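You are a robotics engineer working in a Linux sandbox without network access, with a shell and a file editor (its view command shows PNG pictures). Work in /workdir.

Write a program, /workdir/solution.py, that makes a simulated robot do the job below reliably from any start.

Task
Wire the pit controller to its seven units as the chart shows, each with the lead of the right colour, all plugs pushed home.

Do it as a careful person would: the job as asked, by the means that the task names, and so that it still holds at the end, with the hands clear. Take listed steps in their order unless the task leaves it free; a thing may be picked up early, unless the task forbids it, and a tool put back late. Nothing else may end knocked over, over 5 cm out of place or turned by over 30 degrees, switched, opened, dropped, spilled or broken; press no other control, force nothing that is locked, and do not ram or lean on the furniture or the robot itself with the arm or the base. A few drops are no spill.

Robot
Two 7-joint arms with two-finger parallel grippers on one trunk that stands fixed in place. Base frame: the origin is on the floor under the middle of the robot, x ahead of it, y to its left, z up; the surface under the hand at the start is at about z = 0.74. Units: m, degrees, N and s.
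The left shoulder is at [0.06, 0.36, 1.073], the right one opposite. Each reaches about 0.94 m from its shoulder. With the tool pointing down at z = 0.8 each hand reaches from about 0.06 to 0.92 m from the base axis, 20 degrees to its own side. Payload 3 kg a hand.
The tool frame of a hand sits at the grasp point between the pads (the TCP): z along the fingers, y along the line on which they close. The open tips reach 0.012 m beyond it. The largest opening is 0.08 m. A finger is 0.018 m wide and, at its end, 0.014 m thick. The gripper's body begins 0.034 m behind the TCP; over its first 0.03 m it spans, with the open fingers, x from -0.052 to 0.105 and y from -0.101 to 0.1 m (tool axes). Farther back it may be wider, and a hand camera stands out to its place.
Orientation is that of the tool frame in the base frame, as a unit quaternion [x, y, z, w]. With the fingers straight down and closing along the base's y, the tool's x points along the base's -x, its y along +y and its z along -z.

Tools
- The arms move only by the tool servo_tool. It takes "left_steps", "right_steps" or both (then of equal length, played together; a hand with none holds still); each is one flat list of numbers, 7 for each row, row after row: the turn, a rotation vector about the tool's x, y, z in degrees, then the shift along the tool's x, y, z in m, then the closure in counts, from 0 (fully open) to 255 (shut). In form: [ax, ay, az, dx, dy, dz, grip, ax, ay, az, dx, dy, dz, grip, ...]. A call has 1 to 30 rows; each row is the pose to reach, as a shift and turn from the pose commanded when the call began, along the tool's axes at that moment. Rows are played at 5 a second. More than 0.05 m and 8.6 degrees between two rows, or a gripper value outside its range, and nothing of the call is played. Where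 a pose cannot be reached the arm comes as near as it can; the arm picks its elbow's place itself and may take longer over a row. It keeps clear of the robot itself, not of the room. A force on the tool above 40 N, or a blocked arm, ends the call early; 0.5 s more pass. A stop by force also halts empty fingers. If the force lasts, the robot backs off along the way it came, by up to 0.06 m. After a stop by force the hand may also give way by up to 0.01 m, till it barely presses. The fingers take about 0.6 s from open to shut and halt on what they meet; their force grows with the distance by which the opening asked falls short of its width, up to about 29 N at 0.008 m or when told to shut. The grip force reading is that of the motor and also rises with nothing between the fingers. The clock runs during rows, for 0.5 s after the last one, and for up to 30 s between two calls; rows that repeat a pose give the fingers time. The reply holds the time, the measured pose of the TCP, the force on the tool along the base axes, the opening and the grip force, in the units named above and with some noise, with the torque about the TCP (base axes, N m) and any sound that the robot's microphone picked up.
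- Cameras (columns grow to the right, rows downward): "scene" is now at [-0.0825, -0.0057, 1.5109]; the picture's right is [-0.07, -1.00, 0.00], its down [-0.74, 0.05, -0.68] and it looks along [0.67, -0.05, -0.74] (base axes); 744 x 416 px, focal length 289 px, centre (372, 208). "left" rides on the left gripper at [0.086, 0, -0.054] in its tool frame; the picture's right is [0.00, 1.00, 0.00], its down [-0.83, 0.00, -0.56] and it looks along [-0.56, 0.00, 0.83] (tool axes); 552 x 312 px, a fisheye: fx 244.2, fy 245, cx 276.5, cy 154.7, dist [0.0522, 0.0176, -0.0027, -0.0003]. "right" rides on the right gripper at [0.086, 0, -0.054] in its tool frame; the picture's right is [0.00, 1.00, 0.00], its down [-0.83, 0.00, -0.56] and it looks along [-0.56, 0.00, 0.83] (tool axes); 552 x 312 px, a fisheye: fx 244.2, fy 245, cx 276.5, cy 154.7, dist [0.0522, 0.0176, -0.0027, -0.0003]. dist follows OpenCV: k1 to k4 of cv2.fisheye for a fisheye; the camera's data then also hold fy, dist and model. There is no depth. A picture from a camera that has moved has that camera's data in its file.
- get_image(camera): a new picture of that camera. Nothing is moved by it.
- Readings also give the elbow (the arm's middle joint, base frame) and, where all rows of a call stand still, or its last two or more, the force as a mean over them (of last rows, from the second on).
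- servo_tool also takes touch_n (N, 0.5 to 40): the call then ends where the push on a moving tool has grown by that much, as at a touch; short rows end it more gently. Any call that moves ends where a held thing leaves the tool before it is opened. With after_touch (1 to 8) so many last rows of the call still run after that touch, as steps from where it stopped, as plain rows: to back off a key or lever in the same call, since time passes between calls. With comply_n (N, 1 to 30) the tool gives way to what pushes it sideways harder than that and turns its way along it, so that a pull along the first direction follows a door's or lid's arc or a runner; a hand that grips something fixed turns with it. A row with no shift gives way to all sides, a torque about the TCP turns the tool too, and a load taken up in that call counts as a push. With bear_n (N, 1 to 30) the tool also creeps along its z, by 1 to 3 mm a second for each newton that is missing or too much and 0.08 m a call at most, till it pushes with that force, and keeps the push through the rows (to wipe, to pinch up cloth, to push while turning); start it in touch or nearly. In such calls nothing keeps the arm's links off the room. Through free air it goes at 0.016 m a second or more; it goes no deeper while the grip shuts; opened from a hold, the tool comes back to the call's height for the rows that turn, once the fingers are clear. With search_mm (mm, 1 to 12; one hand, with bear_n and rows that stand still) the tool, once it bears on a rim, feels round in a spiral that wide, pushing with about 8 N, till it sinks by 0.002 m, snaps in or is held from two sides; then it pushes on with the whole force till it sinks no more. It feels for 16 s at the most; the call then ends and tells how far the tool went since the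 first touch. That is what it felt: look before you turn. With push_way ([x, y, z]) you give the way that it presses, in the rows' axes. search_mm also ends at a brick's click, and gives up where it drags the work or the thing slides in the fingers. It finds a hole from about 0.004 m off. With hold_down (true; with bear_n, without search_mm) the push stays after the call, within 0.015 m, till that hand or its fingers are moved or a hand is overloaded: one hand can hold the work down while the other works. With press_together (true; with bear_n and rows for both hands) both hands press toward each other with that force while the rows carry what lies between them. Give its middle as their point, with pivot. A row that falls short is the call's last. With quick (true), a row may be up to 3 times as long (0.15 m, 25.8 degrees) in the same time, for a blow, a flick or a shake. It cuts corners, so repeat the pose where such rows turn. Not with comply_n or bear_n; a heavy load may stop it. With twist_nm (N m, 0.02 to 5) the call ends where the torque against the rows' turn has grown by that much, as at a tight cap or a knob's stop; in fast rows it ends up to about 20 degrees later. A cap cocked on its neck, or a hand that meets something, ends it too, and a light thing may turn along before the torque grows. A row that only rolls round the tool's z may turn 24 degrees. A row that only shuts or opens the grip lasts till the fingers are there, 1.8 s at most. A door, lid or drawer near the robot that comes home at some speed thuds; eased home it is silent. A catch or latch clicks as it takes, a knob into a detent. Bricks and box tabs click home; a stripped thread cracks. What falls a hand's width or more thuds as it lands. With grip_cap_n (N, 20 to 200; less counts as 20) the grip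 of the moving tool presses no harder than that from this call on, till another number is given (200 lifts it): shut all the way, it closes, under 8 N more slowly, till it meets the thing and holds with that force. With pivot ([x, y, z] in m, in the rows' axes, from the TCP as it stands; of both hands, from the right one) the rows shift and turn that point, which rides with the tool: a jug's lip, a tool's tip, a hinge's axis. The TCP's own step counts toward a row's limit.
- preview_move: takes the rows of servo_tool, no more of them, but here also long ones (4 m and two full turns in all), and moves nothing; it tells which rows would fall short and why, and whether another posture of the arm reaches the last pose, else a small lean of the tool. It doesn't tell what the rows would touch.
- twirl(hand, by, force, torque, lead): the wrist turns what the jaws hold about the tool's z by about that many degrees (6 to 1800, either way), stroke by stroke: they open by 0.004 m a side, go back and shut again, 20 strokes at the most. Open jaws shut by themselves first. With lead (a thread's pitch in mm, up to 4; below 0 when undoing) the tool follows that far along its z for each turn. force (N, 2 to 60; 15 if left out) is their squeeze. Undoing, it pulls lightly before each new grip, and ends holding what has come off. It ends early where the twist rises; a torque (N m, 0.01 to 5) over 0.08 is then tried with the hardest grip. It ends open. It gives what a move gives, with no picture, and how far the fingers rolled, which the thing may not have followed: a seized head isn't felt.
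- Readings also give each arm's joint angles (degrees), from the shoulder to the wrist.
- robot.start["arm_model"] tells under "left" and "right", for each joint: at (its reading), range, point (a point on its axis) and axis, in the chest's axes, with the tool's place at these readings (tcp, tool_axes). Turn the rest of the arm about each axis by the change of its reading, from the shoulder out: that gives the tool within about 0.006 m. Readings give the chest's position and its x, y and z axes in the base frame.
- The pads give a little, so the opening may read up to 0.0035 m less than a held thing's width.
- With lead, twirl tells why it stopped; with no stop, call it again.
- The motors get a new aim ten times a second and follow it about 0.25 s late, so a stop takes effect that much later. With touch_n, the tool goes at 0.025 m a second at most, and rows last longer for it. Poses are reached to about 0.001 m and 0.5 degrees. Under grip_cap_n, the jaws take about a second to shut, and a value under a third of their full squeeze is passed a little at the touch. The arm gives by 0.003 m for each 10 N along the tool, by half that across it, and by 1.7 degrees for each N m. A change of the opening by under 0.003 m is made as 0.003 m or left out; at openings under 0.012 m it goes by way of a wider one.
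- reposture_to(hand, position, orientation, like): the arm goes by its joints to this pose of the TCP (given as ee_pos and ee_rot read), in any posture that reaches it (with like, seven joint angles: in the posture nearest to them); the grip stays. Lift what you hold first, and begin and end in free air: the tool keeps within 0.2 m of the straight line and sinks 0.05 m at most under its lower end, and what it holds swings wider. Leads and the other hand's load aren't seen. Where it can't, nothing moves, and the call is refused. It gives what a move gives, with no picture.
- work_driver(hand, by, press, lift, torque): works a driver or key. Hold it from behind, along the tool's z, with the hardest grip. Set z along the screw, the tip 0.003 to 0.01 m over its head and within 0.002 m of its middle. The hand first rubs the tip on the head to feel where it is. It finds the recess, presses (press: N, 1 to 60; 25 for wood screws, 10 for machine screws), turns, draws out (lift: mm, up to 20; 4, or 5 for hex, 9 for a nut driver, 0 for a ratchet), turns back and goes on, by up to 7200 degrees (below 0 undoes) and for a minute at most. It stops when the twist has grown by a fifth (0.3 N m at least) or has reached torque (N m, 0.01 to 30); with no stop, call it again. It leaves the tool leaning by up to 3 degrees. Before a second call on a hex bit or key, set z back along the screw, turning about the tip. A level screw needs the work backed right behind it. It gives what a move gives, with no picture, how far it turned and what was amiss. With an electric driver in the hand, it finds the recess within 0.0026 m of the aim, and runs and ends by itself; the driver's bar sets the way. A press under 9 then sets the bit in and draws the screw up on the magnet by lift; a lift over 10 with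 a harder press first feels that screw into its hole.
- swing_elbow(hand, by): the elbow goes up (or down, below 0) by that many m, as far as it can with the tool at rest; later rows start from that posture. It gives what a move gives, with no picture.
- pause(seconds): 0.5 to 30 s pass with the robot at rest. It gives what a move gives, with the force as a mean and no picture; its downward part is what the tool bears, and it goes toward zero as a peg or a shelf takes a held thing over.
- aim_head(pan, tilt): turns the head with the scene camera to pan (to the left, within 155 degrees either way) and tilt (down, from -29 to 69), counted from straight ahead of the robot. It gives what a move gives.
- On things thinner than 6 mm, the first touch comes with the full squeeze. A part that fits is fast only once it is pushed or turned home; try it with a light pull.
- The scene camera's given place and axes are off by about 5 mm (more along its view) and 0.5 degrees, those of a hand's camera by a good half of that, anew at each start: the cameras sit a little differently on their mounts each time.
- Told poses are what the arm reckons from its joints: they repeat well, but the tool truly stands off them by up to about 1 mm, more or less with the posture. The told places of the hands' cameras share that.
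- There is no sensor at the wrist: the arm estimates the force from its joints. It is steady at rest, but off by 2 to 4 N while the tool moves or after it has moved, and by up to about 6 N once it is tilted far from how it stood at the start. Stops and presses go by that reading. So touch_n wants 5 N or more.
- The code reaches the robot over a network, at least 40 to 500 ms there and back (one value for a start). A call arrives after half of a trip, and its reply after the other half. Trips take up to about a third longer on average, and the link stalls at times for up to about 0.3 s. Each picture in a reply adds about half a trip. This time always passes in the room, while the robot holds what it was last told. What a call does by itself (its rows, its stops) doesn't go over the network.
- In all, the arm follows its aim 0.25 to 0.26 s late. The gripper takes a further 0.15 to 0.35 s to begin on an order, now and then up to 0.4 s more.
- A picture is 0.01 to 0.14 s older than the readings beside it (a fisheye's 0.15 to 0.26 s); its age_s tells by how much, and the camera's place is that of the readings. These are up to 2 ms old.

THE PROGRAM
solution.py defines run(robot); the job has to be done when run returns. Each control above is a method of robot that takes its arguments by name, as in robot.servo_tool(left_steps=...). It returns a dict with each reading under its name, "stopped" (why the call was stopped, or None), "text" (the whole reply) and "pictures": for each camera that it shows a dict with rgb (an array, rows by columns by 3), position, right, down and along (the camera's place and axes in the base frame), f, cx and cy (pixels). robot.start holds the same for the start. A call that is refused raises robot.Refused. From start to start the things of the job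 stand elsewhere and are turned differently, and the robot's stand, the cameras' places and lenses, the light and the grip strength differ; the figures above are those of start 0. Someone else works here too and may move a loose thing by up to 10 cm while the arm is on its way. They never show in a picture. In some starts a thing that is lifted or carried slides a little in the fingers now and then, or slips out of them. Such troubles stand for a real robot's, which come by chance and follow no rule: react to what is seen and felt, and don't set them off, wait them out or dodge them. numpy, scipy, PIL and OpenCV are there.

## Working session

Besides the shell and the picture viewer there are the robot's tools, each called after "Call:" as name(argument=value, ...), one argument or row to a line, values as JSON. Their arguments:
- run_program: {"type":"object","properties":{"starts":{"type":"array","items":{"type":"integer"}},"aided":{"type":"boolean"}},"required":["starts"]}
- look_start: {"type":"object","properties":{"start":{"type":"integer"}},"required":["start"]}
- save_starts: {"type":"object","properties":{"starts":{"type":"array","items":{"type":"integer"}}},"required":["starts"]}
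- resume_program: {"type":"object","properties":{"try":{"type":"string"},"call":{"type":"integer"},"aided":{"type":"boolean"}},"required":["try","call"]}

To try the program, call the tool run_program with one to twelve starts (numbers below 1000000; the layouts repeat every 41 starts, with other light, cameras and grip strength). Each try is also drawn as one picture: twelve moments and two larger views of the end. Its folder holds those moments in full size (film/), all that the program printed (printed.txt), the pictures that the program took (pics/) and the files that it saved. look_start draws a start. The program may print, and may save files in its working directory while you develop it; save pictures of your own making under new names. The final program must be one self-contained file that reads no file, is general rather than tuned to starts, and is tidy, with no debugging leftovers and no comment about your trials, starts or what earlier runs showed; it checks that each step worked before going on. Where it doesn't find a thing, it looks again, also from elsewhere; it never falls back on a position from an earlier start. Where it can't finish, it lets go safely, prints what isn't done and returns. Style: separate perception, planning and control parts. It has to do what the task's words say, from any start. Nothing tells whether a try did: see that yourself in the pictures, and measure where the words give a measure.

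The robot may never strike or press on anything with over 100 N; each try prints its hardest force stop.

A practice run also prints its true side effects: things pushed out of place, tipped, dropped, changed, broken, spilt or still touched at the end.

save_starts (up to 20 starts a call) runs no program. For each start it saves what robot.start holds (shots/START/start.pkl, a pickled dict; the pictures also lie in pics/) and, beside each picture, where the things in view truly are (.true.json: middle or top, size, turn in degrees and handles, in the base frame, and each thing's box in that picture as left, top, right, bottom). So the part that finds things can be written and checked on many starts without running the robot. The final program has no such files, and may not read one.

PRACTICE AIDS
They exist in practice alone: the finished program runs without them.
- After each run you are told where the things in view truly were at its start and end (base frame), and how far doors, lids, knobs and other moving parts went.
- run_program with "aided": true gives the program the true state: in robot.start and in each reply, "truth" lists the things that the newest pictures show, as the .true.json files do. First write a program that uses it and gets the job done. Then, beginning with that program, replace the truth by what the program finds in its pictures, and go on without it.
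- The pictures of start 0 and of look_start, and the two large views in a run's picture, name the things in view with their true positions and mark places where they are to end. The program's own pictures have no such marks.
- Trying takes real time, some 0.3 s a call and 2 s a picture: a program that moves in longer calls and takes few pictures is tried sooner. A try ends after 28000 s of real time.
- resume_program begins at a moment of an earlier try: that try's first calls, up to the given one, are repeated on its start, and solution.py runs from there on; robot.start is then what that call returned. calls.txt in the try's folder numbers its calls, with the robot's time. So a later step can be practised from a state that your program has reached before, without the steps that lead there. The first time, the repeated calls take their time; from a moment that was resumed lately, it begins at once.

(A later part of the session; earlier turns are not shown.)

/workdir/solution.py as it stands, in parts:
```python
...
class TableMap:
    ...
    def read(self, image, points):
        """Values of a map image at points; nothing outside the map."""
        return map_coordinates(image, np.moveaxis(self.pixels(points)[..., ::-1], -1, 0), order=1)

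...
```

View /workdir/v/m0.png

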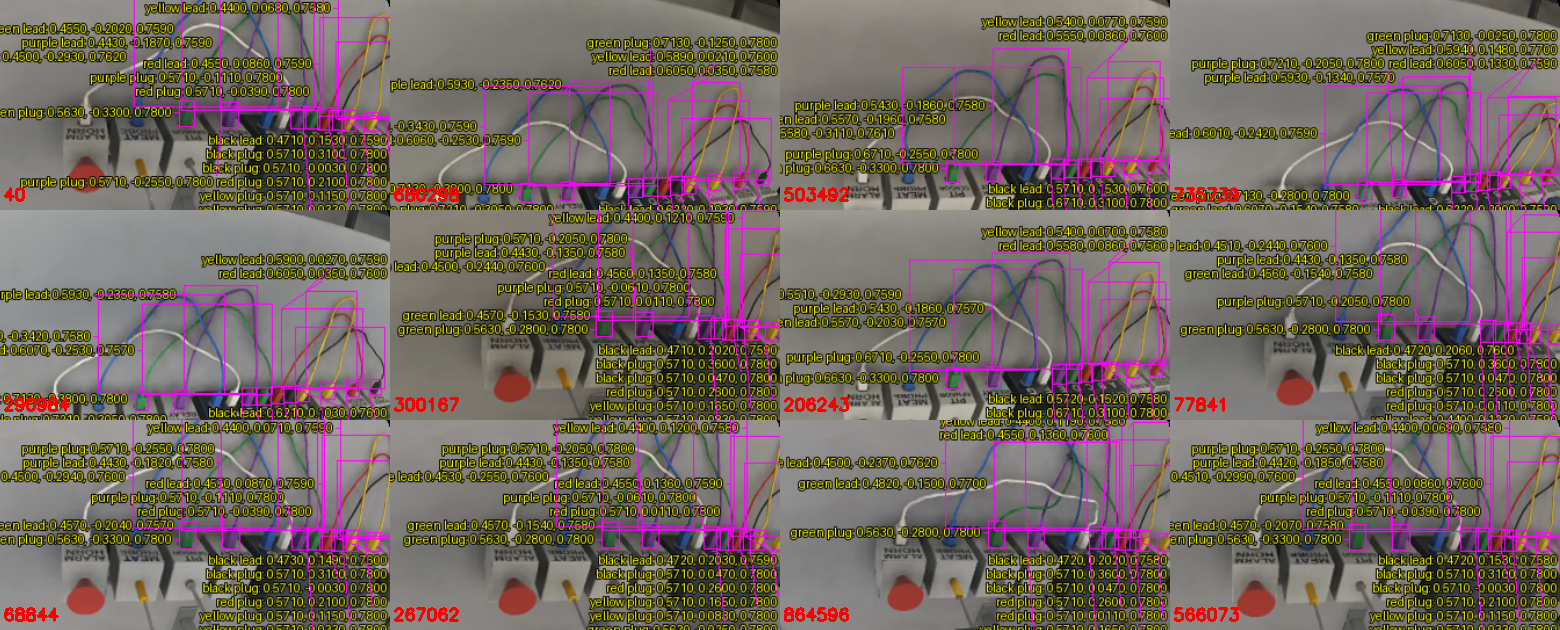

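View /workdir/v/m1.png

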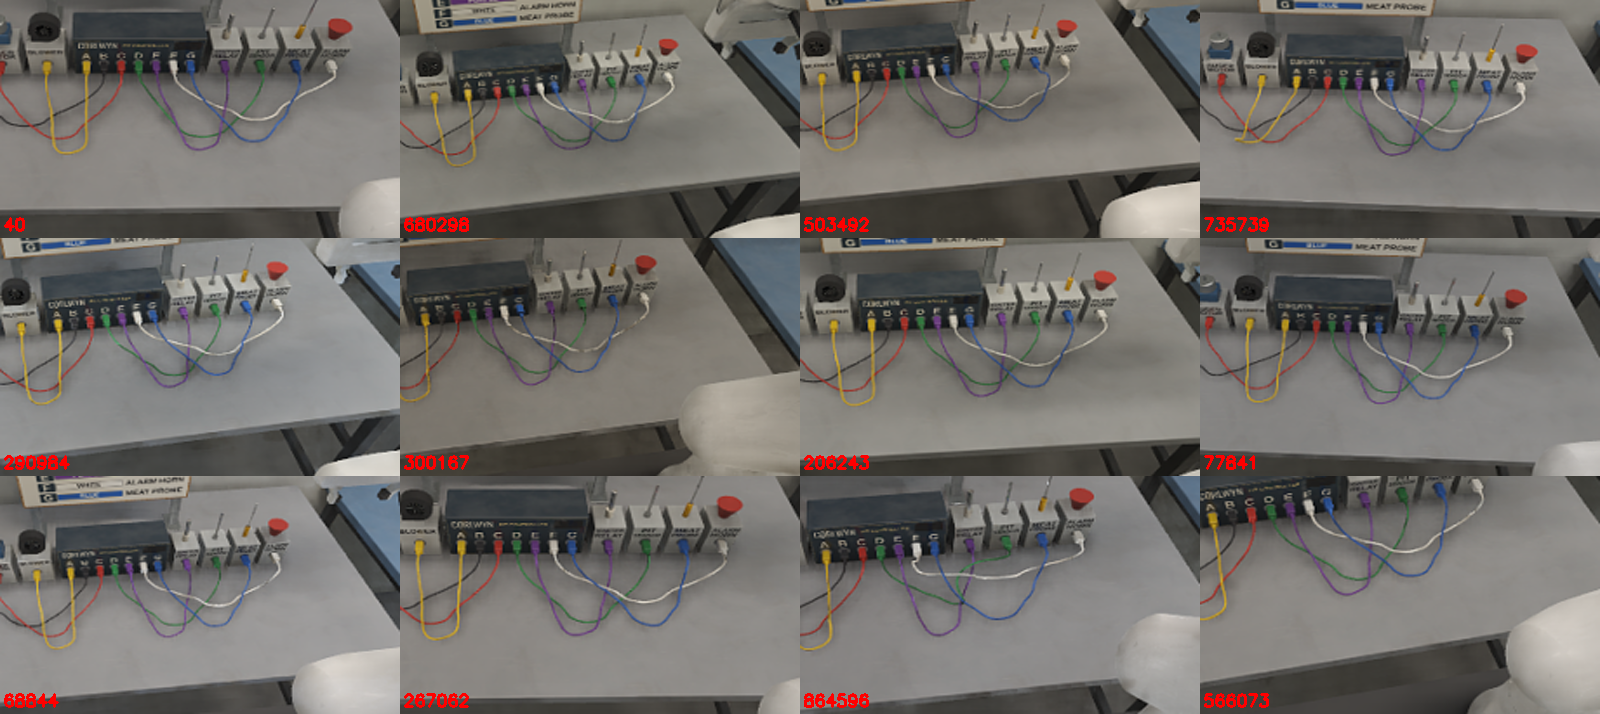

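```bash
cd /workdir && wc -l solution.py && python3 -c "import ast;ast.parse(open('solution.py').read());print('parses')" && grep -nE "open\(|truth|dbg|pickle|imread" solution.py | head
```

```text
1863 solution.py
parses
```

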